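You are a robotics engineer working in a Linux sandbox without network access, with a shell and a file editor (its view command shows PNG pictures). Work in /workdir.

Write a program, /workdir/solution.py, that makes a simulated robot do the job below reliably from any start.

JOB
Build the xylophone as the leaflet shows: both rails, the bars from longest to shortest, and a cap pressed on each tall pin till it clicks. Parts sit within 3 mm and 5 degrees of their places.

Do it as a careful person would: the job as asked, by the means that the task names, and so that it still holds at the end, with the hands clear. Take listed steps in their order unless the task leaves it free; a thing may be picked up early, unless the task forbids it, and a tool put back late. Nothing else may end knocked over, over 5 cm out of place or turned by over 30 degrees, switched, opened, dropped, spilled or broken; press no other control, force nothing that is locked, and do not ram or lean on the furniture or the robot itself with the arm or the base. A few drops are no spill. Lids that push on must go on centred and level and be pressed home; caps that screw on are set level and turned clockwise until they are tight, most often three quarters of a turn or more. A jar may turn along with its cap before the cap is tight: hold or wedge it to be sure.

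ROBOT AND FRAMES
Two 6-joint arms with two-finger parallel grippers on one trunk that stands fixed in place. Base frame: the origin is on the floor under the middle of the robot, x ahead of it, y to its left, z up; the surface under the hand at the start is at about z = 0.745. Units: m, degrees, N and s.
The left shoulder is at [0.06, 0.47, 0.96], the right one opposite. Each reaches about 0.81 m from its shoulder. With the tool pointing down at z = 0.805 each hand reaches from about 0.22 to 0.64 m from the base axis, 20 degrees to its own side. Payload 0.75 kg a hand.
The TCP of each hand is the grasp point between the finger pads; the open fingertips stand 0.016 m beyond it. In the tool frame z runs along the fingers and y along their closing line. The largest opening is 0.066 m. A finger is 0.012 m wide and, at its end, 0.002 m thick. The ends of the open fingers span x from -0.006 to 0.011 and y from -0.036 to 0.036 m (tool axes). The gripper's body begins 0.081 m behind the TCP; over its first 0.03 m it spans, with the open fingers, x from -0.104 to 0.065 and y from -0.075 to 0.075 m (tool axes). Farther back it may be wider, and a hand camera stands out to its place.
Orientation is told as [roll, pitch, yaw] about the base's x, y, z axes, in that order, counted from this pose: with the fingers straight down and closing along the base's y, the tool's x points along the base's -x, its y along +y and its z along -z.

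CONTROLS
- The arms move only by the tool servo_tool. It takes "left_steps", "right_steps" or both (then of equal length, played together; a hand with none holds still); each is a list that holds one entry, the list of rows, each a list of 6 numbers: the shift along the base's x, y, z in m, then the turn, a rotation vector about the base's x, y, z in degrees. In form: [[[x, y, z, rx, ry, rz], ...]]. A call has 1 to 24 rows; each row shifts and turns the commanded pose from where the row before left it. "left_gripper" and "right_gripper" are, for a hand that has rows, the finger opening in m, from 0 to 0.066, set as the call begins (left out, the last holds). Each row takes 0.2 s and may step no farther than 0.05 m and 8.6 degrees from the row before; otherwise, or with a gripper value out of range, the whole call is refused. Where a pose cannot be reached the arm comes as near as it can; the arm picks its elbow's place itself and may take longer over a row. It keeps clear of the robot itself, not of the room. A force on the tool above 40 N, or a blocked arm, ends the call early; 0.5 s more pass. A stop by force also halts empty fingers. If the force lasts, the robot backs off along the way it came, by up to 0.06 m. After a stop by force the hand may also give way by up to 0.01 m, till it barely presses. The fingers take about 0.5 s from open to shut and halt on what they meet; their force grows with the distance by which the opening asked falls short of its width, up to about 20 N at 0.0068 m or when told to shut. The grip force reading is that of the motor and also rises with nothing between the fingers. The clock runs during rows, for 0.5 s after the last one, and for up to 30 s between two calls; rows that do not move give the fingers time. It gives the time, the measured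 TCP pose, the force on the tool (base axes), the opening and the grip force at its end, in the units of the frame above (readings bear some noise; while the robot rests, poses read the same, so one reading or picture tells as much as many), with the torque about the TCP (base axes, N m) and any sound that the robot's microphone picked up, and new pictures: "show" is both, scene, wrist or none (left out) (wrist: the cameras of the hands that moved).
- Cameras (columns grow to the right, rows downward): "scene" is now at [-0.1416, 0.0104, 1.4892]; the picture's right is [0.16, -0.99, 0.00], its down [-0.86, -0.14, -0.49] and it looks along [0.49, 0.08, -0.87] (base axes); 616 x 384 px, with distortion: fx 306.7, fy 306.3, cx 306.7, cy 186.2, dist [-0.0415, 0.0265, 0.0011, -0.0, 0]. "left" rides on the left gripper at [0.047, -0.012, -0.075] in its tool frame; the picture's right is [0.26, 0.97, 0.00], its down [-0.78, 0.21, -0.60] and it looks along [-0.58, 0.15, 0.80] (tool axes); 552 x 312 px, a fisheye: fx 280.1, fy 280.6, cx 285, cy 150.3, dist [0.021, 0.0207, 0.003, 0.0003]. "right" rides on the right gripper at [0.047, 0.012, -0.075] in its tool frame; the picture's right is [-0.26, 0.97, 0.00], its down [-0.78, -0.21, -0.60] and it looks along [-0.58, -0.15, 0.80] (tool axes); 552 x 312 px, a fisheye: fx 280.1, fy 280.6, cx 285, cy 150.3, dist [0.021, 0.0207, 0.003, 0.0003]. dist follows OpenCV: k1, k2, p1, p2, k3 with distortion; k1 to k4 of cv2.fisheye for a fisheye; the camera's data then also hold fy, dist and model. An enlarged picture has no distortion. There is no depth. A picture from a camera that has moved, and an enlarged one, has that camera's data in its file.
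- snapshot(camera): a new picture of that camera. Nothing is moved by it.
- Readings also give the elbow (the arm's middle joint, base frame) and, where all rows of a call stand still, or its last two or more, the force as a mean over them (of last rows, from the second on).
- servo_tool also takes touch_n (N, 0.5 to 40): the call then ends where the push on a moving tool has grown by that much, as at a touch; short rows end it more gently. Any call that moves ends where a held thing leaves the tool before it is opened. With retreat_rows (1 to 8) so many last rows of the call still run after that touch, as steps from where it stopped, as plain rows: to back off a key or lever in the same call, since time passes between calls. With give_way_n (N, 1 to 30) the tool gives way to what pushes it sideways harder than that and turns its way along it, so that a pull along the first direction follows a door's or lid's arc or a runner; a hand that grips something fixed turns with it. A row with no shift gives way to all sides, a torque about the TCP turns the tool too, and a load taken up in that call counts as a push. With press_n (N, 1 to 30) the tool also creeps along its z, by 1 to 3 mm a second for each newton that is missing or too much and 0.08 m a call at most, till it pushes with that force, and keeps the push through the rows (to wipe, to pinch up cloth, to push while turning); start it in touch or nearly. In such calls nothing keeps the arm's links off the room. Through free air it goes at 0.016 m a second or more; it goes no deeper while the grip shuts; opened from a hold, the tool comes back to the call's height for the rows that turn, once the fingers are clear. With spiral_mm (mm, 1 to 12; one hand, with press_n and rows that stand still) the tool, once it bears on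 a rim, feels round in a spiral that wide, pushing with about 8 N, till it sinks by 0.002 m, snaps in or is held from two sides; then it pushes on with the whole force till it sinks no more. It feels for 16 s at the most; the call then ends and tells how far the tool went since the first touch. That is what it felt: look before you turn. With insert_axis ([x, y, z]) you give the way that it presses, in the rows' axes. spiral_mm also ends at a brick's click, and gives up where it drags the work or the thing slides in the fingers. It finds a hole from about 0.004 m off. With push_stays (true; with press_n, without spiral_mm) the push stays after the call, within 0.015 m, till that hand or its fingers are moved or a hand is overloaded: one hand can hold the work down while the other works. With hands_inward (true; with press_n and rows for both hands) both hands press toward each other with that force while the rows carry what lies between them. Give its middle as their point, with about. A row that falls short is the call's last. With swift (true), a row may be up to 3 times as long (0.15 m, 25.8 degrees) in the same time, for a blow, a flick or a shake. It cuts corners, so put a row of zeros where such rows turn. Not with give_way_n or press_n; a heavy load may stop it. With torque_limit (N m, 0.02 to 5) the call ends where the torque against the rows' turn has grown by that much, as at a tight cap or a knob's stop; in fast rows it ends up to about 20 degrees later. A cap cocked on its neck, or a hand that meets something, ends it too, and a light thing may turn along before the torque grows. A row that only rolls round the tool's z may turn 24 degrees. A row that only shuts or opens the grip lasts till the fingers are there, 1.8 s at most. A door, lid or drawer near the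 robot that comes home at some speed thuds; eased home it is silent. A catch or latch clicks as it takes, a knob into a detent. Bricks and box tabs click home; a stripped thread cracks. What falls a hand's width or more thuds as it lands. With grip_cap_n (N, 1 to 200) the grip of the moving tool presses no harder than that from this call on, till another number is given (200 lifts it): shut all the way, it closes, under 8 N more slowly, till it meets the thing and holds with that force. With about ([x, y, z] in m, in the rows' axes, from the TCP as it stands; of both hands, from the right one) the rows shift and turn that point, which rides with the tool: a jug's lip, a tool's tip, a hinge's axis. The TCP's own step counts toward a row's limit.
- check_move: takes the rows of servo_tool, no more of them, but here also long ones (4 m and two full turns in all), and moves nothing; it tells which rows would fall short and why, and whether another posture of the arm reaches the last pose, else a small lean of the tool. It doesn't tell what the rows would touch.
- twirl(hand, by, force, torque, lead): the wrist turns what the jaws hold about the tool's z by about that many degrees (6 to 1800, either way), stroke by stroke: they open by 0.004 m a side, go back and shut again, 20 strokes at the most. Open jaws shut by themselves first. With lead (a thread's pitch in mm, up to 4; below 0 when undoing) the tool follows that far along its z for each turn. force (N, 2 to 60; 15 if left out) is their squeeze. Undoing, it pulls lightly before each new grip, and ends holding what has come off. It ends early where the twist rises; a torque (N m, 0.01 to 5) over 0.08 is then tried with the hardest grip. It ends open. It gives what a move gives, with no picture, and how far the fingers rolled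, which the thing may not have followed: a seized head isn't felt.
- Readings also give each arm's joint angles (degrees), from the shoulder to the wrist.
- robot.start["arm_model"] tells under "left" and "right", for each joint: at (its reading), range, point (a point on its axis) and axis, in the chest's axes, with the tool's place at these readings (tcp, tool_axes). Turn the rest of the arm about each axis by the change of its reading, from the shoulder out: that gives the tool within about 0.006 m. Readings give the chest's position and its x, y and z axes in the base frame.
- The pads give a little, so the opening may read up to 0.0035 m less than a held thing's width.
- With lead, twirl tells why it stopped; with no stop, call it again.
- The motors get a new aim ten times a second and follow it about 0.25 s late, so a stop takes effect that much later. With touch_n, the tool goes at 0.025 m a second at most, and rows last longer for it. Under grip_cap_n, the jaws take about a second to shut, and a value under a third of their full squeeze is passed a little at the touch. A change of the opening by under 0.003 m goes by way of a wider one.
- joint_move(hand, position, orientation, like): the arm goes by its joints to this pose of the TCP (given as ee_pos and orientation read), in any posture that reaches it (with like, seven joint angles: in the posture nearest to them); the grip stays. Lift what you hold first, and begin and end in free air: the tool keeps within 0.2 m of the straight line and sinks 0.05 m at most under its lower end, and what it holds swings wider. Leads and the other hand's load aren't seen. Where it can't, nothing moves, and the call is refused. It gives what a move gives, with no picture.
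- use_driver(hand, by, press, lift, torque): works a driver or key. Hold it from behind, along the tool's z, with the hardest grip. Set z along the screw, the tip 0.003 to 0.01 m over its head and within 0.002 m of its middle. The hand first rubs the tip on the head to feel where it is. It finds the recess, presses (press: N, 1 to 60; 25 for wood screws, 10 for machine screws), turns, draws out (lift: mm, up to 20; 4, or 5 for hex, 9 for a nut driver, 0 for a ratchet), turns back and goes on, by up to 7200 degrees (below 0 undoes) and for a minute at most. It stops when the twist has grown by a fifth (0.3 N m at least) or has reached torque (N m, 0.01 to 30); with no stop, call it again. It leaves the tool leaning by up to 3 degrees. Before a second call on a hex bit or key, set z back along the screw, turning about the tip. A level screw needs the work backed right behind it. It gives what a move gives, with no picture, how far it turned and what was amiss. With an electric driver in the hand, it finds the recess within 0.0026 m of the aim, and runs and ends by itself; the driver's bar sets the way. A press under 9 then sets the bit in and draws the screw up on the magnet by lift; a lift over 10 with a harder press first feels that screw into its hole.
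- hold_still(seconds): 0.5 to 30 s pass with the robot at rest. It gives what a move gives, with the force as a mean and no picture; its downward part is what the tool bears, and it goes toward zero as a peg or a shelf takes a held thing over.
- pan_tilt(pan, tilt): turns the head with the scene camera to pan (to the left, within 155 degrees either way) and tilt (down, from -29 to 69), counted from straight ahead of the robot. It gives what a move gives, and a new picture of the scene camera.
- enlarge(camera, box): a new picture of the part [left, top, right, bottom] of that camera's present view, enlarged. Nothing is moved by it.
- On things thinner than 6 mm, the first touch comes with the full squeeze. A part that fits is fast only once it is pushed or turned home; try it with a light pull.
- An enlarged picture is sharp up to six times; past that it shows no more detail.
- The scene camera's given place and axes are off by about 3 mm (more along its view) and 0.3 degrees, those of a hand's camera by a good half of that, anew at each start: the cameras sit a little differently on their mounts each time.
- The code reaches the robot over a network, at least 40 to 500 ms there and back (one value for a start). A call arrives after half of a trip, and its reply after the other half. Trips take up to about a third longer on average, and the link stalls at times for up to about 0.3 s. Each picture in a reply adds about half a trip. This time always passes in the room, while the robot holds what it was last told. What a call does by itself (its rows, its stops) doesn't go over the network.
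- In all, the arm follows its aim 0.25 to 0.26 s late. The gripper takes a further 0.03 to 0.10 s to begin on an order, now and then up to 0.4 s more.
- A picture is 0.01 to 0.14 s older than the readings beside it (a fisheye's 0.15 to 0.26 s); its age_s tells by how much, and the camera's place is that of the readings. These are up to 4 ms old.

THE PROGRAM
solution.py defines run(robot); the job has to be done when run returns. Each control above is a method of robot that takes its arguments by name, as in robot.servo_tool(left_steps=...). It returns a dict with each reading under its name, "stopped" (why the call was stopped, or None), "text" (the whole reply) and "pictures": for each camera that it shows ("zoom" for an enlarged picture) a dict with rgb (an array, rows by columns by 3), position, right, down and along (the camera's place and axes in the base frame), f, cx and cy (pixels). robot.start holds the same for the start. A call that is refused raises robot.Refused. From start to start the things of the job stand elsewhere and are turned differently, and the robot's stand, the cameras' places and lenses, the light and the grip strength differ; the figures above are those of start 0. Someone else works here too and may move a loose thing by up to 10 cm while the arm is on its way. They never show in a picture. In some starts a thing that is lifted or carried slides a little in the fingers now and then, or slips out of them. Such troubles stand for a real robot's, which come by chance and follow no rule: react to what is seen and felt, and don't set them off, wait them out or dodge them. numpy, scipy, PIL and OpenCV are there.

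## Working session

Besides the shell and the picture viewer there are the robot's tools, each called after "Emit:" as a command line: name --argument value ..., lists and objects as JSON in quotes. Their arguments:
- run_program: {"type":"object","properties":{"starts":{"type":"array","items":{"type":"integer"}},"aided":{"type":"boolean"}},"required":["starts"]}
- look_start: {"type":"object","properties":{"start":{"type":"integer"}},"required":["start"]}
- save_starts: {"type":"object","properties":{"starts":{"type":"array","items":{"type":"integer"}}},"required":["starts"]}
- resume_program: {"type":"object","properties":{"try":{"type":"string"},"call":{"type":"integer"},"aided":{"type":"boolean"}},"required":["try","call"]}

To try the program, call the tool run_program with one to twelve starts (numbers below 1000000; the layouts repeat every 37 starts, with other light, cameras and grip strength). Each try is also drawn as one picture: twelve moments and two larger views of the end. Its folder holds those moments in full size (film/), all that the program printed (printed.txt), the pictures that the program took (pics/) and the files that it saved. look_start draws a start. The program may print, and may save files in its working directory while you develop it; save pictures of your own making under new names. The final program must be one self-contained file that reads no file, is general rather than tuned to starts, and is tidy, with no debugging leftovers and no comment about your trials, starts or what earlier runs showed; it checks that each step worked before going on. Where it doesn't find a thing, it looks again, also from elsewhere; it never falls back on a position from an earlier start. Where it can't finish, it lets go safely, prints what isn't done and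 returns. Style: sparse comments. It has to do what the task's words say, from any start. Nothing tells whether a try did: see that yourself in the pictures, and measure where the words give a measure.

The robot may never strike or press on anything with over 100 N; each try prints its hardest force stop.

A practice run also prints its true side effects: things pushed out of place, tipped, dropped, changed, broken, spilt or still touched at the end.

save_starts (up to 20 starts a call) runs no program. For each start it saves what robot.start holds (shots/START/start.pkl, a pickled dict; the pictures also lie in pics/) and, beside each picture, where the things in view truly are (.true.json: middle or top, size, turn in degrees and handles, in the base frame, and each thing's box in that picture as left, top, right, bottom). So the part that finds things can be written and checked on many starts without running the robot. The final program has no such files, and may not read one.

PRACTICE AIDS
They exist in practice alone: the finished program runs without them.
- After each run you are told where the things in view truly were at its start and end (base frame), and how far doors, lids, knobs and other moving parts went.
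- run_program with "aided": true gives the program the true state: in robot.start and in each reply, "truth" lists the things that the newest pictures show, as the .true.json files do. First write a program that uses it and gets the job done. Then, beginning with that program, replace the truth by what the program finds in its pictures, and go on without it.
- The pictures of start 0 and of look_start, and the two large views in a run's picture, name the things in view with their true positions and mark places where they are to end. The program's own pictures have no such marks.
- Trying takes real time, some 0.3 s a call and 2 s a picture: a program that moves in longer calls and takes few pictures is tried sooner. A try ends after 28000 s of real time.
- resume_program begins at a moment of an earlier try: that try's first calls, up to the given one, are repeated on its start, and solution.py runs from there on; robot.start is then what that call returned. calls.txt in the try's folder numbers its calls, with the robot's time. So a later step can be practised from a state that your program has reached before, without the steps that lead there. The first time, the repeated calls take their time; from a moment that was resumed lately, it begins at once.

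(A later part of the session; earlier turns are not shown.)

```bash
cd /workdir; cat src/d_arm.py src/e_world.py
```

```text
# ---------------------------------------------------------------- the arms

BEND = np.arctan2(0.06, 0.3)
UPPER, FORE, HAND = np.hypot(0.06, 0.3), 0.3, 0.1997
LOW = np.array([-100, -60, 17, -160, 12, -174.5]) * DEG
HIGH = np.array([100, 70.3, 160, 160, 124, 174.5]) * DEG
SPARE = np.array([2, 0.8, 4, 3, 4, 2]) * DEG
BAND = np.array([0.25, 0.68, 0.38, 0.12, 0.15, 0.32]) * DEG
STIFF = np.array([100, 265, 227, 35, 40, 15.0])
PAD = np.array([3.7, 0, 11]) * MM
LENSES = {"wide": [30, 0, 522, 250], "middle": [90, 20, 462, 200], "close": [170, 50, 382, 170]}


def chain(q):
    """Joint axes, points on them and the tool pose, all from the shoulder."""
    A = rot(EZ * q[0]) @ rot(EY * (q[1] + BEND))
    B = A @ rot(EY * (q[2] - BEND))
    C = B @ rot(EZ * q[3])
    R = C @ rot(EY * q[4]) @ rot(EZ * q[5])
    elbow = UPPER * A[:, 2]
    wrist = elbow + FORE * B[:, 2]
    return (np.array([EZ, A[:, 1], A[:, 1], B[:, 2], C[:, 1], R[:, 2]]),
            np.array([0 * EZ, 0 * EZ, elbow, wrist, wrist, wrist]), pose(wrist + HAND * R[:, 2], R))


def forward(q):
    return chain(q)[2]


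def inverse(T):
    """Joint angles for a tool pose from the shoulder, or for a stack of them."""
    w = T[..., :3, 3] - HAND * T[..., :3, 2]
    x, y, z = np.moveaxis(w, -1, 0)
    e = np.arccos(np.clip(((w * w).sum(-1) - UPPER ** 2 - FORE ** 2) / (2 * UPPER * FORE), -1, 1))
    bearing = np.arctan2(y, x)
    slope = np.arctan2(np.hypot(x, y), z) - np.arctan2(FORE * np.sin(e), UPPER + FORE * np.cos(e))
    c, s, cb, sb = np.cos(slope + e), np.sin(slope + e), np.cos(bearing), np.sin(bearing)
    M = np.stack([cb * c, sb * c, -s, -sb, cb, 0 * c, cb * s, sb * s, c], -1).reshape(w.shape + (3,)) @ T[..., :3, :3]
    return np.stack([bearing, slope - BEND, e + BEND, np.arctan2(M[..., 1, 2], M[..., 0, 2]),
                     np.arccos(np.clip(M[..., 2, 2], -1, 1)), np.arctan2(M[..., 2, 1], -M[..., 2, 0])], -1)


def lead_pose(q, lead):
    """The pose to command so that the soft joints come to rest at q."""
    axes, points, T = chain(q)
    upper, fore = points[2] / UPPER, axes[3]
    links = [0 * EZ, 0.9 * upper + 0.5 * fore + 0.1 * axes[5], 0.65 * fore + 0.2 * axes[5],
             0.7 * axes[5], 0.3 * axes[5], 0 * EZ]
    return forward(q + lead + (axes * np.cross(links, EZ)).sum(1) * DEG)


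def finger_shapes(gap):
    blade = [(x, y, 15.8) for x in (-1.2, 8.5) for y in (-0.1, 2)]
    blade += [(21.7, 5.1, -45.4), (21.7, 26.3, -45.4), (-25.8, 6.7, -52.4), (-25.8, 22, -52.4)]
    knuckle = [(17.7 + 10.4 * np.cos(a), y, -50.8 + 10.4 * np.sin(a)) for a in np.arange(16) * np.pi / 8 for y in (5.3, 25)]
    root = [(x, y, z) for x, z in ((25, -58), (10, -43), (-25, -52), (8, -80), (-25, -80)) for y in (6, 26)]
    return [("black", (np.array(V) * MM + EY * gap / 2) * [1, side, 1]) for V in (blade, knuckle, root) for side in (1, -1)]


def finger_points(gap):
    t = np.array([0, 0.05, 0.1, 0.15, 0.2, 0.27, 0.35, 0.45, 0.6, 0.8, 1])[:, None, None]
    out = []
    for _, V in finger_shapes(gap)[:2]:
        tip, root = V[[2, 3, 0, 1]], V[4:]
        tip, root = (np.vstack([W, (W[:2] + W[2:]) / 2]) for W in (tip, root))
        out.append((tip + t * (root - tip)).reshape(-1, 3))
    return np.vstack(out)


def lattice(*spans):
    axes = [np.linspace(a, b, int((b - a) / 14) + 2) for a, b in spans]
    return np.stack(np.meshgrid(*axes), -1).reshape(-1, 3) * MM


BODY = np.vstack([lattice((-24, 24), (-75, 75), (-95, -81)), lattice((28, 64), (-22, 22), (-92, -74)),
                  lattice((-102, -62), (-22, 22), (-108, -96)), lattice((-110, -100), (-22, 22), (-130, -114)),
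                  lattice((-45, 35), (-40, 40), (-150, -140)), lattice((-35, 35), (-45, 45), (-215, -205))])


class Arm:
    """One arm. Poses are true ones: the readings are corrected by what its camera has seen."""

    def __init__(self, robot, name):
        self.robot, self.name = robot, name
        self.side = 1 if name == "left" else -1
        start = robot.start
        self.shoulder = np.array(start["chest position"]) + start["arm_model"][name]["point"][1]
        self.error = np.zeros(9)
        self.doubt = np.diag(np.r_[[1.3 * DEG] * 6, [4 * MM] * 3] ** 2)
        self.lead = np.zeros(6)
        self.read(start)
        self.eye = inv(self.tool()) @ View(start["pictures"][name]).told
        self.swung = self.clicked = False
        self.refusals = 0
        self.part = self.held = self.width = self.gain = None

    def read(self, reply):
        R = Rotation.from_euler("xyz", reply[self.name + "_orientation"], degrees=True).as_matrix() * [-1, 1, -1]
        self.q = inverse(pose(reply[self.name + "_ee_pos"] - self.shoulder, R))
        self.gap = reply[self.name + "_grip_width"]
        self.force = np.array(reply[self.name + "_wrist_force"])  #DBG

    def tool(self, q=None):
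        return pose(self.shoulder + self.error[6:]) @ forward((self.q if q is None else q) + self.error[:6])

    def joints(self, T):
        return inverse(shifted(T, -self.shoulder - self.error[6:])) - self.error[:6]

    def send(self, rows, **options):
        """Plays rows; False if they ended early or fell short."""
        reply = self.robot.servo_tool(**{self.name + "_steps": [[[float(v) for v in row] for row in rows]]}, **options)
        self.read(reply)
        self.clicked |= any(word in str(reply.get("heard")) for word in ("snap", "click"))
        self.lead = self.lead * 0 if reply["stopped"] else np.clip(self.lead, -BAND, BAND)
        if reply["stopped"] or reply.get("heard") or "out of reach" in reply["text"]: say("   !!", str(reply["stopped"])[18:80], reply.get("heard"), [l[50:150] for l in reply["text"].splitlines() if "out of reach" in l])  #DBG
        if self.part and self.gap < self.width - max(0.0035, 0.3 * self.width):
            self.part.T = self.part = None
            raise Trouble("the part slipped out of the fingers")
        return not reply["stopped"] and "out of reach" not in reply["text"]

    def drive(self, waypoints, gap=None, loaded=False, load=0.0):
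        """Plays joint waypoints, each joint led by its friction and by load. Loaded: something may hold the hand back."""
        waypoints = [np.clip(q, LOW, HIGH) for q in waypoints]
        options = {} if gap is None else {self.name + "_gripper": float(gap)}
        while waypoints:
            start, turn, lead, rows = self.q, self.q, self.lead, []
            last = lead_pose(start, lead)
            while waypoints and len(rows) < 20:
                q = waypoints.pop(0)
                going = np.abs(q - turn) > 0.025 * DEG
                lead = np.where(going, BAND * np.sign(q - turn), np.clip(lead, -BAND, BAND))
                turn = np.where(going, q, turn)
                T = lead_pose(q, lead + load)
                row = np.r_[T[:3, 3] - last[:3, 3], rotvec(T[:3, :3] @ last[:3, :3].T) / DEG]
                n = int(max(np.linalg.norm(row[:3]) / 0.049, np.linalg.norm(row[3:]) / 8.5)) + 1
                rows, last = rows + [row / n] * n, T
            self.swung = np.abs(rows[-1] / [MM, MM, MM, 0.3, 0.3, 0.3]).max() > 8
            if not self.send(rows[:24], **options) or len(rows) > 24:
                return False
            lag = lead + load + q - self.q
            went = (np.abs(self.q - start) > 0.2 * DEG) & (np.abs(q - start) > 0.2 * DEG)
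            self.lead = lag if loaded else np.clip(np.where(went, lead, lag), -BAND, BAND)
            trace("drive", self, lag, loaded)  #DBG
        return True

    def line(self, T, step=0.015, **options):
        here = self.tool()
        w = rotvec(T[:3, :3] @ here[:3, :3].T)
        n = int(max(np.linalg.norm(T[:3, 3] - here[:3, 3]) / step, np.linalg.norm(w) / (4 * DEG))) + 1
        path = [pose(here[:3, 3] + t * (T[:3, 3] - here[:3, 3]), rot(t * w) @ here[:3, :3]) for t in np.arange(1, n + 1) / n]
        return self.drive([self.joints(P) for P in path], **options)

    def bearing(self, force):
        """The lead of the joints that makes the fingertips push down with that force."""
        axes, points, T = chain(self.q)
        return np.cross(axes, apply(T, PAD) - points) @ (-force * EZ) / STIFF

    def feel(self, reach):
        """Presses down lightly and feels round for a hole, up to reach (mm)."""
        self.send([np.zeros(6)] * 2, press_n=6, spiral_mm=reach, insert_axis=[0, 0, -1])
        trace("feel", self, self.lead, True)  #DBG

    def miss(self, T, marks):
        """How far the marks (points in the tool's axes) are from where they would be at T."""
        return np.linalg.norm((apply(self.tool(), marks) - apply(T, marks)) * [1, 1, 0.5], axis=-1).max()

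    def settle(self, T, marks=PAD, within=0.6 * MM, tries=5):
        for _ in range(tries):
            if self.miss(T, marks) < within:
                break
            self.line(T)
        return self.miss(T, marks)

    def grip(self, gap):
        self.drive([self.q] * 3, gap=gap)

    def picture(self, lens):
        if self.swung:
            self.drive([self.q])
        view = View(self.robot.enlarge(camera=self.name, box=LENSES[lens])["pictures"]["zoom"])
        view.q, view.T = self.q, self.tool() @ self.eye
        for _, V in finger_shapes(self.gap):
            view.paint(view.hidden, apply(inv(self.eye), V))
        view.hidden = cv2.dilate(view.hidden, np.ones((7, 7), np.uint8))
        self.gain = view.balance(self.gain)
        return view

    def find_fingers(self, view):
        """Corrects the camera's place on the hand from the fingers' outline."""
        hidden, view.hidden = view.hidden, np.zeros_like(view.hidden)
        shapes = finger_shapes(self.gap)
        fit = fit_pose(view, inv(self.eye), shapes[:2], [3 * MM] * 3 + [0.1 * DEG] * 3, (16, 10, 6, 4, 3, 2),
                       cover=[apply(inv(self.eye), V) for _, V in shapes[2:4]])
        view.hidden = hidden
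        if fit.good(0.45):
            self.eye = inv(fit.C)
        return fit

    def learn(self, view, fit, T, sigma):
        """Updates the joints' errors from a thing that is known to lie at T within sigma."""
        axes, points, _ = chain(view.q + self.error[:6])
        seen = view.T @ fit.C
        levers = seen[:3, 3] - self.shoulder - points
        J = np.block([[np.cross(axes, levers).T, np.eye(3)], [axes.T, np.zeros((3, 3))]])
        J = np.kron(np.eye(2), seen[:3, :3].T) @ J
        noise = np.linalg.inv(fit.info + np.eye(6)) + np.diag(np.square(sigma) + np.r_[[0.7 * MM] * 3, [0.25 * DEG] * 3] ** 2)
        miss = offset(seen, T)
        S = np.linalg.inv(J @ self.doubt @ J.T + noise)
        if miss @ S @ miss > 35:
            return False
        gain = self.doubt @ J.T @ S
        self.error = self.error + gain @ miss
        self.doubt = self.doubt - gain @ J @ self.doubt + np.diag(np.r_[[0.03 * DEG] * 6, [0.2 * MM] * 3] ** 2)
        view.T = self.tool(view.q) @ self.eye
        return True


# ---------------------------------------------------------------- the table and what is on it

CELL, CORNER, CELLS = 2 * MM, np.array([-0.1, -0.9]), (550, 900)
DOWN = np.diag([-1.0, 1.0, -1.0])
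HALF_TURN = pose(R=rot(EZ * np.pi))


class Part:
    """A piece of the kit: T is where it lies, on is its pose on the base once it is fitted."""

    def __init__(self, kind, name, shapes, size, T=None):
        self.kind, self.name, self.shapes, self.size = kind, name, shapes, np.array(size)
        self.T, self.on = T, None
        cuts = np.linspace(-0.5, 0.5, int(size[0] / 0.02) + 2) * size[0]
        self.solids = [block((a + b) / 2, 0, 0, size[2], b - a, size[1]) for a, b in zip(cuts, cuts[1:])]
        self.body = block(0, 0, 0, min(size[2], RAIL_H), size[0], size[1], 9)
        if kind in ("base", "cap"):
            self.solids = [V for _, V in shapes]
        self.solids += [V[::4] for colour, V in shapes if colour == "brass"]
        self.points = np.vstack(self.solids)

    def tilt(self):
        return np.arccos(np.clip(self.T[2, 2], -1, 1))

    def middle(self):
        return apply(self.T, EZ * self.size[2] / 2)


def new_cap(T):
    return Part("cap", "a cap", cap_shapes(), (2 * CAP_R, 2 * CAP_R, CAP_H), T)


def cells(P):
    return np.clip(np.round((P[..., :2] - CORNER) / CELL).astype(int), 0, np.array(CELLS) - 1)


def disc(radius):
    k = 2 * int(round(radius / CELL)) + 1
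    return cv2.getStructuringElement(cv2.MORPH_ELLIPSE, (k, k))


def raise_to(z, V):
    at = cells(V)
    low, high = at.min(0), at.max(0) + 1
    patch = z[low[0]:high[0], low[1]:high[1]]
    mask = cv2.fillConvexPoly(np.zeros(patch.shape, np.uint8), cv2.convexHull((at - low)[:, ::-1].astype(np.int32)), 1)
    np.maximum(patch, mask * V[:, 2].max(), out=patch, casting="unsafe")


def bare_floor():
    """Heights of the table and of the robot's own deck and feet."""
    z = np.full(CELLS, TABLE, np.float32)
    raise_to(z, block(0, 0, 0.83, 0.832, 0.37, 1.7))
    for y in (-0.47, 0.47):
        raise_to(z, ring(0.06, y, 0.93, 0.1))
    return z


class Ground:
    """A map of heights that tells how far points are above everything near them."""

    def __init__(self, floor, parts):
        self.z = floor.copy()
        for part in parts:
            for V in part.solids:
                raise_to(self.z, apply(part.T, V))
        self.grown = {}

    def height(self, P, near):
        k = int(round(near / CELL))
        if k not in self.grown:
            self.grown[k] = cv2.dilate(self.z, disc(near))
        at = cells(P)
        return self.grown[k][at[..., 0], at[..., 1]]

    def room(self, P, near):
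        return (P[..., 2] - self.height(P, near)).min(-1)


def lean_rotation(azimuth, lean):
    """The tool with its camera toward azimuth and its fingers leaning that way."""
    return rot(EZ * (azimuth + np.pi)) @ rot(EY * lean) @ DOWN


def sweep(arm, goal, pull):
    """Poses from the hand's to goal, round the shoulder, turning the way that the wrist allows."""
    ends = []
    for T in (arm.tool(), goal):
        w = T[:3, 3] - HAND * T[:3, 2] - arm.shoulder
        M = T[:3, :3] @ DOWN
        twist = np.arctan2(M[1, 0] - M[0, 1], M[0, 0] + M[1, 1])
        roll = arm.joints(T)[5]
        ends.append(np.r_[np.hypot(w[0], w[1]), heading(w), wrap(twist - heading(w) + roll) - roll, T[2, 3],
                          rotvec(rot(-EZ * twist) @ M)])
    a, b = ends
    d = b - a
    n = int(max(np.hypot(d[0], 0.6 * d[1]) / 0.012, abs(d[3]) / 0.012, (abs(d[1] + d[2]) + np.linalg.norm(d[4:])) / (3 * DEG))) + 1
    out = []
    for t in np.linspace(0, 1, n + 1):
        radius, bearing, spin, z, *tilt = a + t * d
        R = rot(EZ * (bearing + spin)) @ rot(tilt) @ DOWN
        radius -= pull * np.sin(np.pi * t)
        p = arm.shoulder + radius * np.array([np.cos(bearing), np.sin(bearing), 0]) + HAND * R[:, 2]
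        out.append(pose([p[0], p[1], z], R))
    return out


def route(arm, goal, ground):
    """Joint waypoints to goal: up as far as needed, across and down. None if there is no clear way."""
    points = np.vstack([BODY, finger_points(arm.gap)] + ([apply(arm.held, arm.part.points)] if arm.part else []))
    margin = 0.016 if arm.part else 0.022
    best = None
    for pull in (0, 0.04, -0.05, 0.09, -0.1, 0.15):
        across = sweep(arm, goal, pull)
        need = np.array([margin - ground.room(apply(T, points), 0.012) for T in across])
        z = np.array([T[2, 3] for T in across])
        rise = np.maximum(z, np.maximum.accumulate((z + need)[::-1])[::-1]) - z
        fall = np.maximum(z, np.maximum.accumulate(z + need)) - z
        lift = np.maximum(np.minimum(rise, fall), 0)
        lift = np.max([np.maximum(lift[k] - 0.006 * np.abs(np.arange(len(z)) - k).clip(3) + 0.018, 0) * (lift[k] > 0)
                       for k in range(len(z))], 0)
        path = [shifted(across[0], EZ * h) for h in np.arange(0, lift[0], 0.006)]
        path += [shifted(T, EZ * h) for T, h in zip(across, lift)]
        path += [shifted(goal, EZ * h) for h in np.arange(0, lift[-1], 0.006)[::-1]]
        qs = arm.joints(np.array(path))
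        low, high = np.minimum(LOW, qs[[0, -1]].min(0) - DEG), np.maximum(HIGH, qs[[0, -1]].max(0) + DEG / 2)
        cost = lift.max() + 0.2 * abs(pull)
        if np.all((qs > low) & (qs < high)) and np.abs(np.diff(qs, axis=0)).max() < 20 * DEG and (best is None or cost < best[0]):
            best = (cost, qs)
            if cost < 0.07:
                break
    if best is None:
        return None
    qs, pace = best[1], 2.4 if arm.part else 3.0
    last = len(qs) - 1
    marks = np.unique(np.clip(np.r_[np.arange(1, last - 1.5, pace), last - 1.5, last - 0.4, last], 0, last))
    return [qs[int(m)] + (m - int(m)) * (qs[min(int(m) + 1, last)] - qs[int(m)]) for m in marks]
```

```bash
cd /workdir; cat src/f_survey.py
```

```text
# ---------------------------------------------------------------- finding the parts

RIM = 3.5 * MM
SHARP = 1400.0
SHEET = np.array([-1200, -350]), (2400, 750)


def stitch(tiles):
    corner, size = SHEET
    sheet = np.zeros((size[1], size[0], 3), np.uint8)
    for tile in tiles:
        k = SHARP / tile["f"]
        M = np.c_[k * np.eye(2), -k * np.array([tile["cx"], tile["cy"]]) - corner]
        cv2.warpAffine(np.ascontiguousarray(tile["rgb"][..., :3]), M, size, sheet, cv2.INTER_LINEAR, cv2.BORDER_TRANSPARENT)
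    return View({**tiles[-1], "rgb": sheet, "f": SHARP, "cx": -corner[0], "cy": -corner[1]})


def panorama(robot, tilt):
    """One sharp picture of the whole table, pieced together from enlarged ones of the head camera."""
    pic = robot.pan_tilt(pan=0, tilt=tilt)["pictures"]["scene"]
    size, tiles = np.array(pic["rgb"].shape[1::-1]), []
    for v in (-160, 205):
        for u in (-885, -295, 295, 885):
            d = np.array([u, v]) / SHARP
            middle = np.array([pic["cx"], pic["cy"]]) + pic["f"] * d * np.polyval([*pic["dist"][1::-1], 1], d @ d)
            box = np.clip(middle + np.array([[-0.5], [0.5]]) * size * pic["f"] / SHARP, 0, size)
            tiles.append(robot.enlarge(camera="scene", box=[int(round(b)) for b in box.ravel()])["pictures"]["zoom"])
    return stitch(tiles)


def opened(mask, radius):
    return cv2.morphologyEx(mask.astype(np.uint8), cv2.MORPH_OPEN, disc(radius))


def blobs(mask, least):
    """The places of the cells of each connected patch larger than least (m2), the largest first."""
    count, labels, stats, _ = cv2.connectedComponentsWithStats(mask.astype(np.uint8))
    order = sorted(range(1, count), key=lambda k: -stats[k, 4])
    return [np.argwhere(labels == k) * CELL + CORNER for k in order if stats[k, 4] * CELL ** 2 > least]


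def rectangle(P):
    """Middle, heading of the long side, length and width of the smallest rectangle round the points."""
    middle, (a, b), angle = cv2.minAreaRect(P.astype(np.float32))
    return np.array(middle), angle * DEG + (np.pi / 2 if a < b else 0), max(a, b), min(a, b)


def strip(P, width):
    """The strip of that width that holds most points: its middle, heading, length and which points."""
    best = (-1,)
    for yaw in np.arange(180) * DEG:
        v = P @ [-np.sin(yaw), np.cos(yaw)]
        k = int(width / MM)
        counts = np.convolve(np.bincount(((v - v.min()) / MM).astype(int)), np.r_[np.ones(k), -np.ones(4)])
        if counts.max() > best[0]:
            best = (counts.max(), yaw, v, v.min() + (counts.argmax() + 1 - k / 2) * MM)
    _, yaw, v, level = best
    held = np.abs(v - level) < width / 2
    along, across = np.array([np.cos(yaw), np.sin(yaw)]), np.array([-np.sin(yaw), np.cos(yaw)])
    u = P[np.abs(v - level) < width / 3] @ along if np.any(np.abs(v - level) < width / 3) else P[held] @ along
    return along * (u.min() + u.max()) / 2 + across * v[held].mean(), yaw, np.ptp(u), np.abs(v - level) < 0.8 * width


def resting(part, T, ground):
    """T lowered and tipped till the part lies on the ground."""
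    corners = apply(T, part.body) - T[:3, 3]
    P = corners[np.argsort(corners[:, 2])[:len(corners) // 2]]
    P = np.vstack([P, (P[:, None] + P[None]).reshape(-1, 3) / 2])
    middle = P.mean(0)
    heights = ground.height(P + T[:3, 3], 0)
    plane = linprog([1, 0, 0], -np.c_[np.ones(len(P)), (P - middle)[:, :2]], -heights, bounds=[(0, 2), (-0.9, 0.9), (-0.9, 0.9)]).x
    R = rot(np.cross(EZ, unit([-plane[1], -plane[2], 1])))
    return pose([*(T[:2, 3] + middle[:2]), plane[0]]) @ pose(-R @ middle, R @ T[:3, :3])


class Search:
    """Looks for parts in one picture, through maps of it as seen from above."""

    def __init__(self, view):
        self.view, self.known = view, []

    def above(self, img, z):
        at = np.moveaxis(np.indices(CELLS), 0, -1) * CELL + CORNER
        uv = self.view.project(np.dstack([at, np.full(CELLS, z)]))
        near = self.view.inside(uv) & (at[..., 0] > 0.2) & (at[..., 0] < 0.8)
        return self.view.sample(img, uv) * near.reshape(CELLS + (1,) * (img.ndim - 2))

    def free(self, mask, z, kinds=None):
        """The mask from above, without the known things (of those kinds)."""
        taken = self.view.hidden.copy()
        for kind, V in self.known:
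            if kinds is None or kind in kinds:
                self.view.paint(taken, V)
        return self.above((mask * (cv2.dilate(taken, np.ones((7, 7))) == 0)).astype(np.float32), z) > 0.5

    def take(self, T, shapes):
        self.known += moved(inv(self.view.T) @ T, shapes)

    def lay(self, T, shapes, sigma, reach=(14, 9, 5, 3, 2)):
        fit = fit_pose(self.view, inv(self.view.T) @ T, shapes, sigma, reach)
        fit.T = self.view.T @ fit.C
        return fit

    def lifted(self, xy, z, new_z):
        """The point seen at xy on the level z, if it lies on the level new_z instead."""
        return self.view.on_plane(self.view.project(np.r_[xy, z]), new_z)

    def mat(self):
        """The pose and size of the mat's felt."""
        colours = np.dstack(tints(self.above(self.view.img, MAT)))
        (x0, y0), (x1, y1) = cells(np.array([[0.33, -0.35], [0.6, 0.35]]))
        inner = colours[x0:x1, y0:y1].reshape(-1, 3)
        usual = np.median(inner[inner[:, 0] <= np.percentile(inner[:, 0], 40)], 0)
        mask = opened(np.linalg.norm((colours - usual) / [0.02, 0.028, 0.9], axis=2) < 1, 4 * MM)
        patches = blobs(mask, 0.02)
        if not patches:
            raise Trouble("the mat is not in sight")
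        middle, yaw, length, depth = rectangle(patches[0])
        T, size = flat([*middle, MAT], wrap(2 * yaw - np.pi) / 2), np.array([depth, length])
        C = inv(self.view.T) @ T
        X, _, uv, weight, _ = find_edges(self.view, C, outline(self.view, C, felt_shapes(size)), 9)
        seen, sides = apply(inv(T), self.view.on_plane(uv, MAT)), np.outer([-0.5, 0.5], size)
        for (end, axis), side in np.ndenumerate(sides.copy()):
            on = (weight > 0.3) & (np.abs(X[:, axis] - side) < 0.1 * MM)
            sides[end, axis] = np.median(seen[on, axis]) if on.sum() > 8 else side
        return T @ pose([*sides.mean(0), 0]), sides[1] - sides[0]

    def base(self, mat, size, shapes):
        rg, warm, _ = tints(self.above(self.view.img, MAT + BASE_H))
        on_mat = np.zeros(CELLS, np.float32)
        raise_to(on_mat, apply(mat, block(0, 0, 0, 0, *size - 0.015)))
        wood = cv2.morphologyEx(((warm > 0.035) * (on_mat > 0)).astype(np.uint8), cv2.MORPH_CLOSE, disc(4 * MM))
        fits = []
        for P in blobs(opened(wood, 0.035), 0.02):
            middle, yaw, _, _ = rectangle(P)
            for turn in (-90, 90, -93, 93, -87, 87):
                T = flat([*middle, MAT], yaw + turn * DEG)
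                fits.append(self.lay(T, shapes, [0.02, 0.02, 0.02, 0.1 * DEG, 0.1 * DEG, 0.1], (24, 14, 9, 5, 3, 2)))
        return max(fits, key=Fit.worth, default=None)

    def lying(self, part, middle, z, R, ground):
        """Fits a part that was seen about middle on the level z, turned like R, in each way that it may rest there."""
        half = min(part.size[2], RAIL_H) / 2
        at = lambda floor: pose(self.lifted(middle, z, floor + half) - R[:, 2] * half, R)
        under = apply(at(MAT), part.body)
        floors = np.unique(ground.height(np.vstack([under + d for d in ring(0, 0, 0, 0.008, 4)]), 0).round(3))
        starts = [(at(floor), 0) for floor in floors[:4]]
        if len(floors) > 1:
            across = np.cross(EZ, R[:, 0]) * 0.005
            rests = [shifted(resting(part, shifted(at((floors[0] + floors[-1]) / 2), k * across), ground), -k * across) for k in (-2, -1, 0, 1, 2)]
            rests += [turned(at(floors[0] + 0.008), roll * DEG * R[:, 0], at(floors[0] + 0.008 + half)[:3, 3]) for roll in (-35, 35)]
            starts += [(T, 1) for T in rests if T[2, :3] @ R[2] < 0.999]
        fits = []
        for T, tipped in starts:
            upright = np.abs(R[2, 1:]) > 0.5
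            sigma = np.r_[0.01, np.where(upright, (0.5 + 2 * tipped) * MM, 0.01), (1 + 14 * tipped) * DEG, np.where(upright, 0.1, 0.3 * DEG)]
            for reach in ((14, 9, 5), (7, 4, 3, 2)):
                fit = self.lay(T, part.shapes, sigma, reach)
                level = pose(fit.T[:3, 3], rot(EZ * wrap(heading(fit.T[:3, 0]) - heading(R[:, 0]))) @ R)
                rest = resting(part, level, ground)
                T = turned(fit.T, tipped * (rest[2, 0] - fit.T[2, 0]) * np.cross(R[:, 0], EZ), fit.T[:3, 3])
            fit.doubt = abs(rest[2, 3] - fit.T[2, 3]) / 0.05 + abs(rest[2, 0] - fit.T[2, 0]) / 3
            fits.append(fit)
        return max(fits, key=Fit.worth)

    def dropped(self, T, part, ground):
        """T moved along the line of sight till the part touches the ground."""
        ray = unit(T[:3, 3] - self.view.T[:3, 3])
        steps = np.arange(-0.07, 0.07, MM)[:, None] * ray / -ray[2]
        room = ground.room(apply(T, part.body) + steps[:, None], 0)
        return shifted(T, steps[np.argmax(room < 0.5 * MM)])

    def tumbled(self, part, middle, z, R, ground):
        """Fits a part that may lean on something, in any attitude near R."""
        half, fits = EZ * min(part.size[2], RAIL_H) / 2, []
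        for roll, pitch in product((0, -25, 25, -55, 55, 90) if part.kind == "bar" else (0, -25, 25), (0, -7, 7)):
            T = pose(np.r_[middle, z], rot(np.cross(EZ, R[:, 0]) * pitch * DEG) @ R @ rot(EX * roll * DEG)) @ pose(-half)
            for far in (8 * MM, 4 * MM):
                fit = locate(self.view, self.dropped(T, part, ground), part.shapes, half, np.r_[[6 * MM] * 3, 12 * DEG, 5 * DEG, 5 * DEG], far)
                T = fit.T
            fit.doubt = 0.04 + np.linalg.norm(self.dropped(T, part, ground) - T) / 0.1
            fits.append(fit)
        return max(fits, key=Fit.worth)

    def rails(self, rails, ground):
        rg, warm, lum = tints(self.view.img)
        z = MAT + RAIL_H
        mat = np.median(self.above(lum, MAT)[np.abs(ground.z - MAT) < MM])
        for mask in (rg < -0.11, (warm > 0.27) & (rg < 0.15)):
            P = np.argwhere(self.free(mask, z, ("green", "brass", "dowel", *WOODS))) * CELL + CORNER
            for _ in range(3):
                if len(P) < 12 or all(rail.T is not None for rail in rails):
                    break
                middle, yaw, _, held = strip(P, 0.016)
                P = P[~held]
                fits = []
                for roll in (0, np.pi / 2, -np.pi / 2):
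                    R = rot(EZ * yaw) @ rot(EX * roll)
                    centre = self.lifted(middle, z, MAT + 0.009 + 0.011 * R[2, 2]) - 0.011 * R[:, 2]
                    wood = self.view.sample(lum, self.view.project(centre + np.outer(np.arange(-2, 3) * PITCH, R[:, 0]))[None])
                    rail = rails[int(np.median(wood) < mat)]
                    if rail.T is None:
                        fits.append((self.lying(rail, centre[:2], centre[2], R, ground), rail, centre, R))
                if fits and not any(entry[0].good(0.6, 80) for entry in fits):
                    fits += [(self.tumbled(rail, centre[:2], centre[2], R, ground), rail) for _, rail, centre, R in fits]
                fit, rail = max(fits, key=lambda entry: entry[0].worth(), default=(None, None))[:2]
                if fit and fit.good(0.5, 80):
                    rail.T = fit.T
                    self.take(rail.T, rail.shapes)

    def bars(self, bars, ground):
        z, found = MAT + BAR_H / 2, []
        for P in blobs(opened(self.free(tints(self.view.img)[0] > 0.18, z, ["red"]), 4 * MM), 0.001):
            while len(P) * CELL ** 2 > 0.001 and bars:
                middle, yaw, length, held = strip(P, 0.032)
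                P = P[~held]
                near = [bar for bar in bars if abs(bar.size[0] - length) < 0.035]
                fits = {bar: self.lying(bar, middle, z, rot(EZ * yaw), ground) for bar in near}
                if not any(fit.worth() > 0.62 for fit in fits.values()):
                    fits = {bar: max(fit, self.tumbled(bar, middle, z, rot(EZ * yaw), ground), key=Fit.worth) for bar, fit in fits.items()}
                if any(fit.good(0.45, 30) for fit in fits.values()):
                    found.append(fits)
        worth = np.array([[fits[bar].worth() if bar in fits else 0 for bar in bars] for fits in found]).reshape(len(found), len(bars))
        for row, column in zip(*linear_sum_assignment(-worth)):
            if worth[row, column] > 0:
                bars[column].T = found[row][bars[column]].T
                self.take(bars[column].T, bars[column].shapes)

    def caps(self, ground, allowed):
        """The middles of the dark lumps that have a cap's size, the plainest first."""
        z = MAT + 0.002
        rg, warm, lum = tints(cv2.blur(self.above(self.view.img, z), (2, 2)))
        core = cv2.dilate(lum, disc(4 * MM))
        steps = np.round(ring(0, 0, 0, 0.016)[:, :2] / CELL).astype(int)
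        around = np.sort([np.roll(lum, step, (0, 1)) for step in steps], axis=0)[5]
        plain = (np.abs(cv2.blur(rg, (4, 4))) < 0.06) & (cv2.erode(lum, disc(0.02)) > np.log(13))
        score = (around - core) * plain * allowed * self.free(1, z)
        out = []
        while score.max() > 0.45 and len(out) < 14:
            peak = np.unravel_index(score.argmax(), CELLS)
            near = np.linalg.norm(np.moveaxis(np.indices(CELLS), 0, -1) - peak, axis=2) * CELL
            lump = (near < 0.012) & (lum < (core[peak] + around[peak]) / 2)
            middle = np.argwhere(lump).mean(0) * CELL + CORNER
            floor = max(ground.height(self.lifted(middle, z, level + CAP_R), near) for level, near in ((MAT, 0), (TABLE, 0.004)))
            out.append(self.lifted(middle, z, floor + CAP_R))
            score[near < 0.018] = 0
        return out


class Table:
    """What is known of the kit: where its parts lie and which are fitted."""

    def __init__(self):
        self.base = Part("base", "the base", base_shapes(), (0.147, 0.36, BASE_H))
        self.rails = [Part("rail", f"the {wood} rail", rail_shapes(wood), (RAIL_L, RAIL_W, PAD_TOP)) for wood in WOODS]
        self.bars = [Part("bar", f"bar {i + 1}", bar_shapes(i), (BAR_L[i], BAR_W, BAR_H)) for i in range(8)]
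        self.seats = dict(zip(self.rails + self.bars, [*map(rail_place, WOODS), *map(bar_place, range(8))]))
        self.caps, self.ghosts = [], []
        self.floor = bare_floor()
        self.mat = self.mat_size = self.allowed = self.bounds = self.gain = None
        self.head_error = np.zeros(3)

    def parts(self):
        return [part for part in [self.base] + self.rails + self.bars + self.caps if part.T is not None]

    def loose(self):
        return [part for part in self.parts()[1:] if part.on is None]

    def ground(self, *without):
        """What the hands have to keep clear of."""
        return Ground(self.floor if self.bounds is None else self.bounds, [part for part in self.parts() if part not in without])

    def supports(self):
        """What a loose part may lie on."""
        return Ground(self.floor, self.parts())

    def to_come(self):
        """Stand-ins for the rails and bars that are still to be fitted, in their seats."""
        return [Part(part.kind, part.name, part.shapes, part.size, self.base.T @ seat)
                for part, seat in self.seats.items() if part.on is None]

    def free_pins(self):
        taken = [cap.on[:3, 3] for cap in self.caps if cap.on is not None]
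        return [T for T in map(cap_place, range(8)) if all(np.linalg.norm(T[:3, 3] - p) > 0.01 for p in taken)]

    def wanted(self):
        """The parts in sight that may be fitted next."""
        due = [part for part in self.rails + self.bars if part.on is None][:1] or self.loose()
        return [part for part in due if part.T is not None]

    def undone(self):
        caps = len(self.free_pins())
        return [part.name for part in self.rails + self.bars if part.on is None] + [f"{caps} of the caps"] * (caps > 0)

    def seats_for(self, part):
        """A part's seat; for a cap, the free pin at its own end of the row."""
        if part.kind != "cap":
            return [self.seats[part]]
        return [self.free_pins()[0 if part.T[1, 3] > 0 else -1]]

    def move_base(self, T):
        self.base.T = flat([*T[:2, 3], MAT], heading(T[:3, 0]))
        for part in self.rails + self.bars + self.caps:
            if part.on is not None:
                part.T = self.base.T @ part.on

    def assembly(self):
        """The shapes of the base and of what is fitted to it, the lowest first."""
        out = base_shapes([wood for wood, rail in zip(WOODS, self.rails) if rail.on is None])
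        for rail in self.rails:
            out += [] if rail.on is None else moved(rail.on, rail.shapes)
        for i, bar in enumerate(self.bars):
            if bar.on is not None:
                out += [*moved(bar.on, bar.shapes[:1]), ("brass", apply(cap_place(i), pin_tip()))]
        for cap in self.caps:
            out += [] if cap.on is None else moved(cap.on, cap.shapes)
        return out

    def scenery(self, but=None):
        loose = [shape for part in self.loose() if part is not but for shape in moved(part.T, part.shapes)]
        return moved(self.mat, felt_shapes(self.mat_size)) + moved(self.base.T, self.assembly()) + loose

    def first_look(self, view):
        """Finds the mat, and the head camera's error in height from the size of the base."""
        search = Search(view)
        fit = search.base(*search.mat(), self.assembly())
        if not (fit and fit.good(0.5, 60)):
            raise Trouble("the base is not in sight")
        self.head_error = view.T[:3, 2] * (MAT - fit.T[2, 3]) / view.T[2, 2]
        view.T = shifted(view.told, self.head_error)
        self.mat, self.mat_size = search.mat()
        depth, length = self.mat_size + 2 * RIM
        raise_to(self.floor, apply(self.mat, block(0, 0, 0, 0, depth, length)))
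        # The leaflet leans back behind the mat.
        self.bounds = self.floor.copy()
        for h in np.arange(0.01, 0.3, 0.01):
            raise_to(self.bounds, apply(self.mat, block(depth / 2 + 0.24 + h / 2, 0, 0, 0, 0.4, 0.52)) + EZ * (h - MAT + TABLE))
        self.allowed = np.zeros(CELLS, np.float32)
        raise_to(self.allowed, apply(self.mat, block(0.02, 0, 0, 0, depth + 0.17, length + 0.44)))
        self.allowed = (self.allowed > 0) & (self.bounds < TABLE + 0.035)

    def look(self, view, whole=True):
        """Finds the parts in a picture. In one of the whole table, what is not where it was is looked for anew."""
        search = Search(view)
        if whole:
            known = self.base.T is not None
            fit = search.lay(self.base.T, self.assembly(), [0.005, 0.005, MM, 0.1 * DEG, 0.1 * DEG, DEG]) if known else None
            if not (fit and fit.good(0.6, 60)):
                fit = search.base(self.mat, self.mat_size, self.assembly())
            if not (fit and fit.good(0.5, 60)):
                raise Trouble("the base is not in sight")
            self.move_base(fit.T)
        search.take(self.base.T, self.assembly())
        for part in self.loose():
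            if not whole or (part.kind != "cap" and search.lay(part.T, part.shapes, [2 * MM] * 3 + [DEG] * 3, (5, 3, 2)).good(0.72)):
                search.take(part.T, part.shapes)
            elif part.kind != "cap":
                part.T = None
        search.rails(self.rails, self.supports())
        search.bars([bar for bar in self.bars if bar.T is None], self.supports())
        self.caps = [cap for cap in self.caps if cap.T is not None and not (whole and cap.on is None)]
        for middle in search.caps(self.supports(), self.allowed):
            if (whole or len(self.caps) < 9) and all(np.linalg.norm(middle - ghost) > 0.012 for ghost in self.ghosts):
                self.caps.append(new_cap(pose(middle - EZ * CAP_H / 2)))
```

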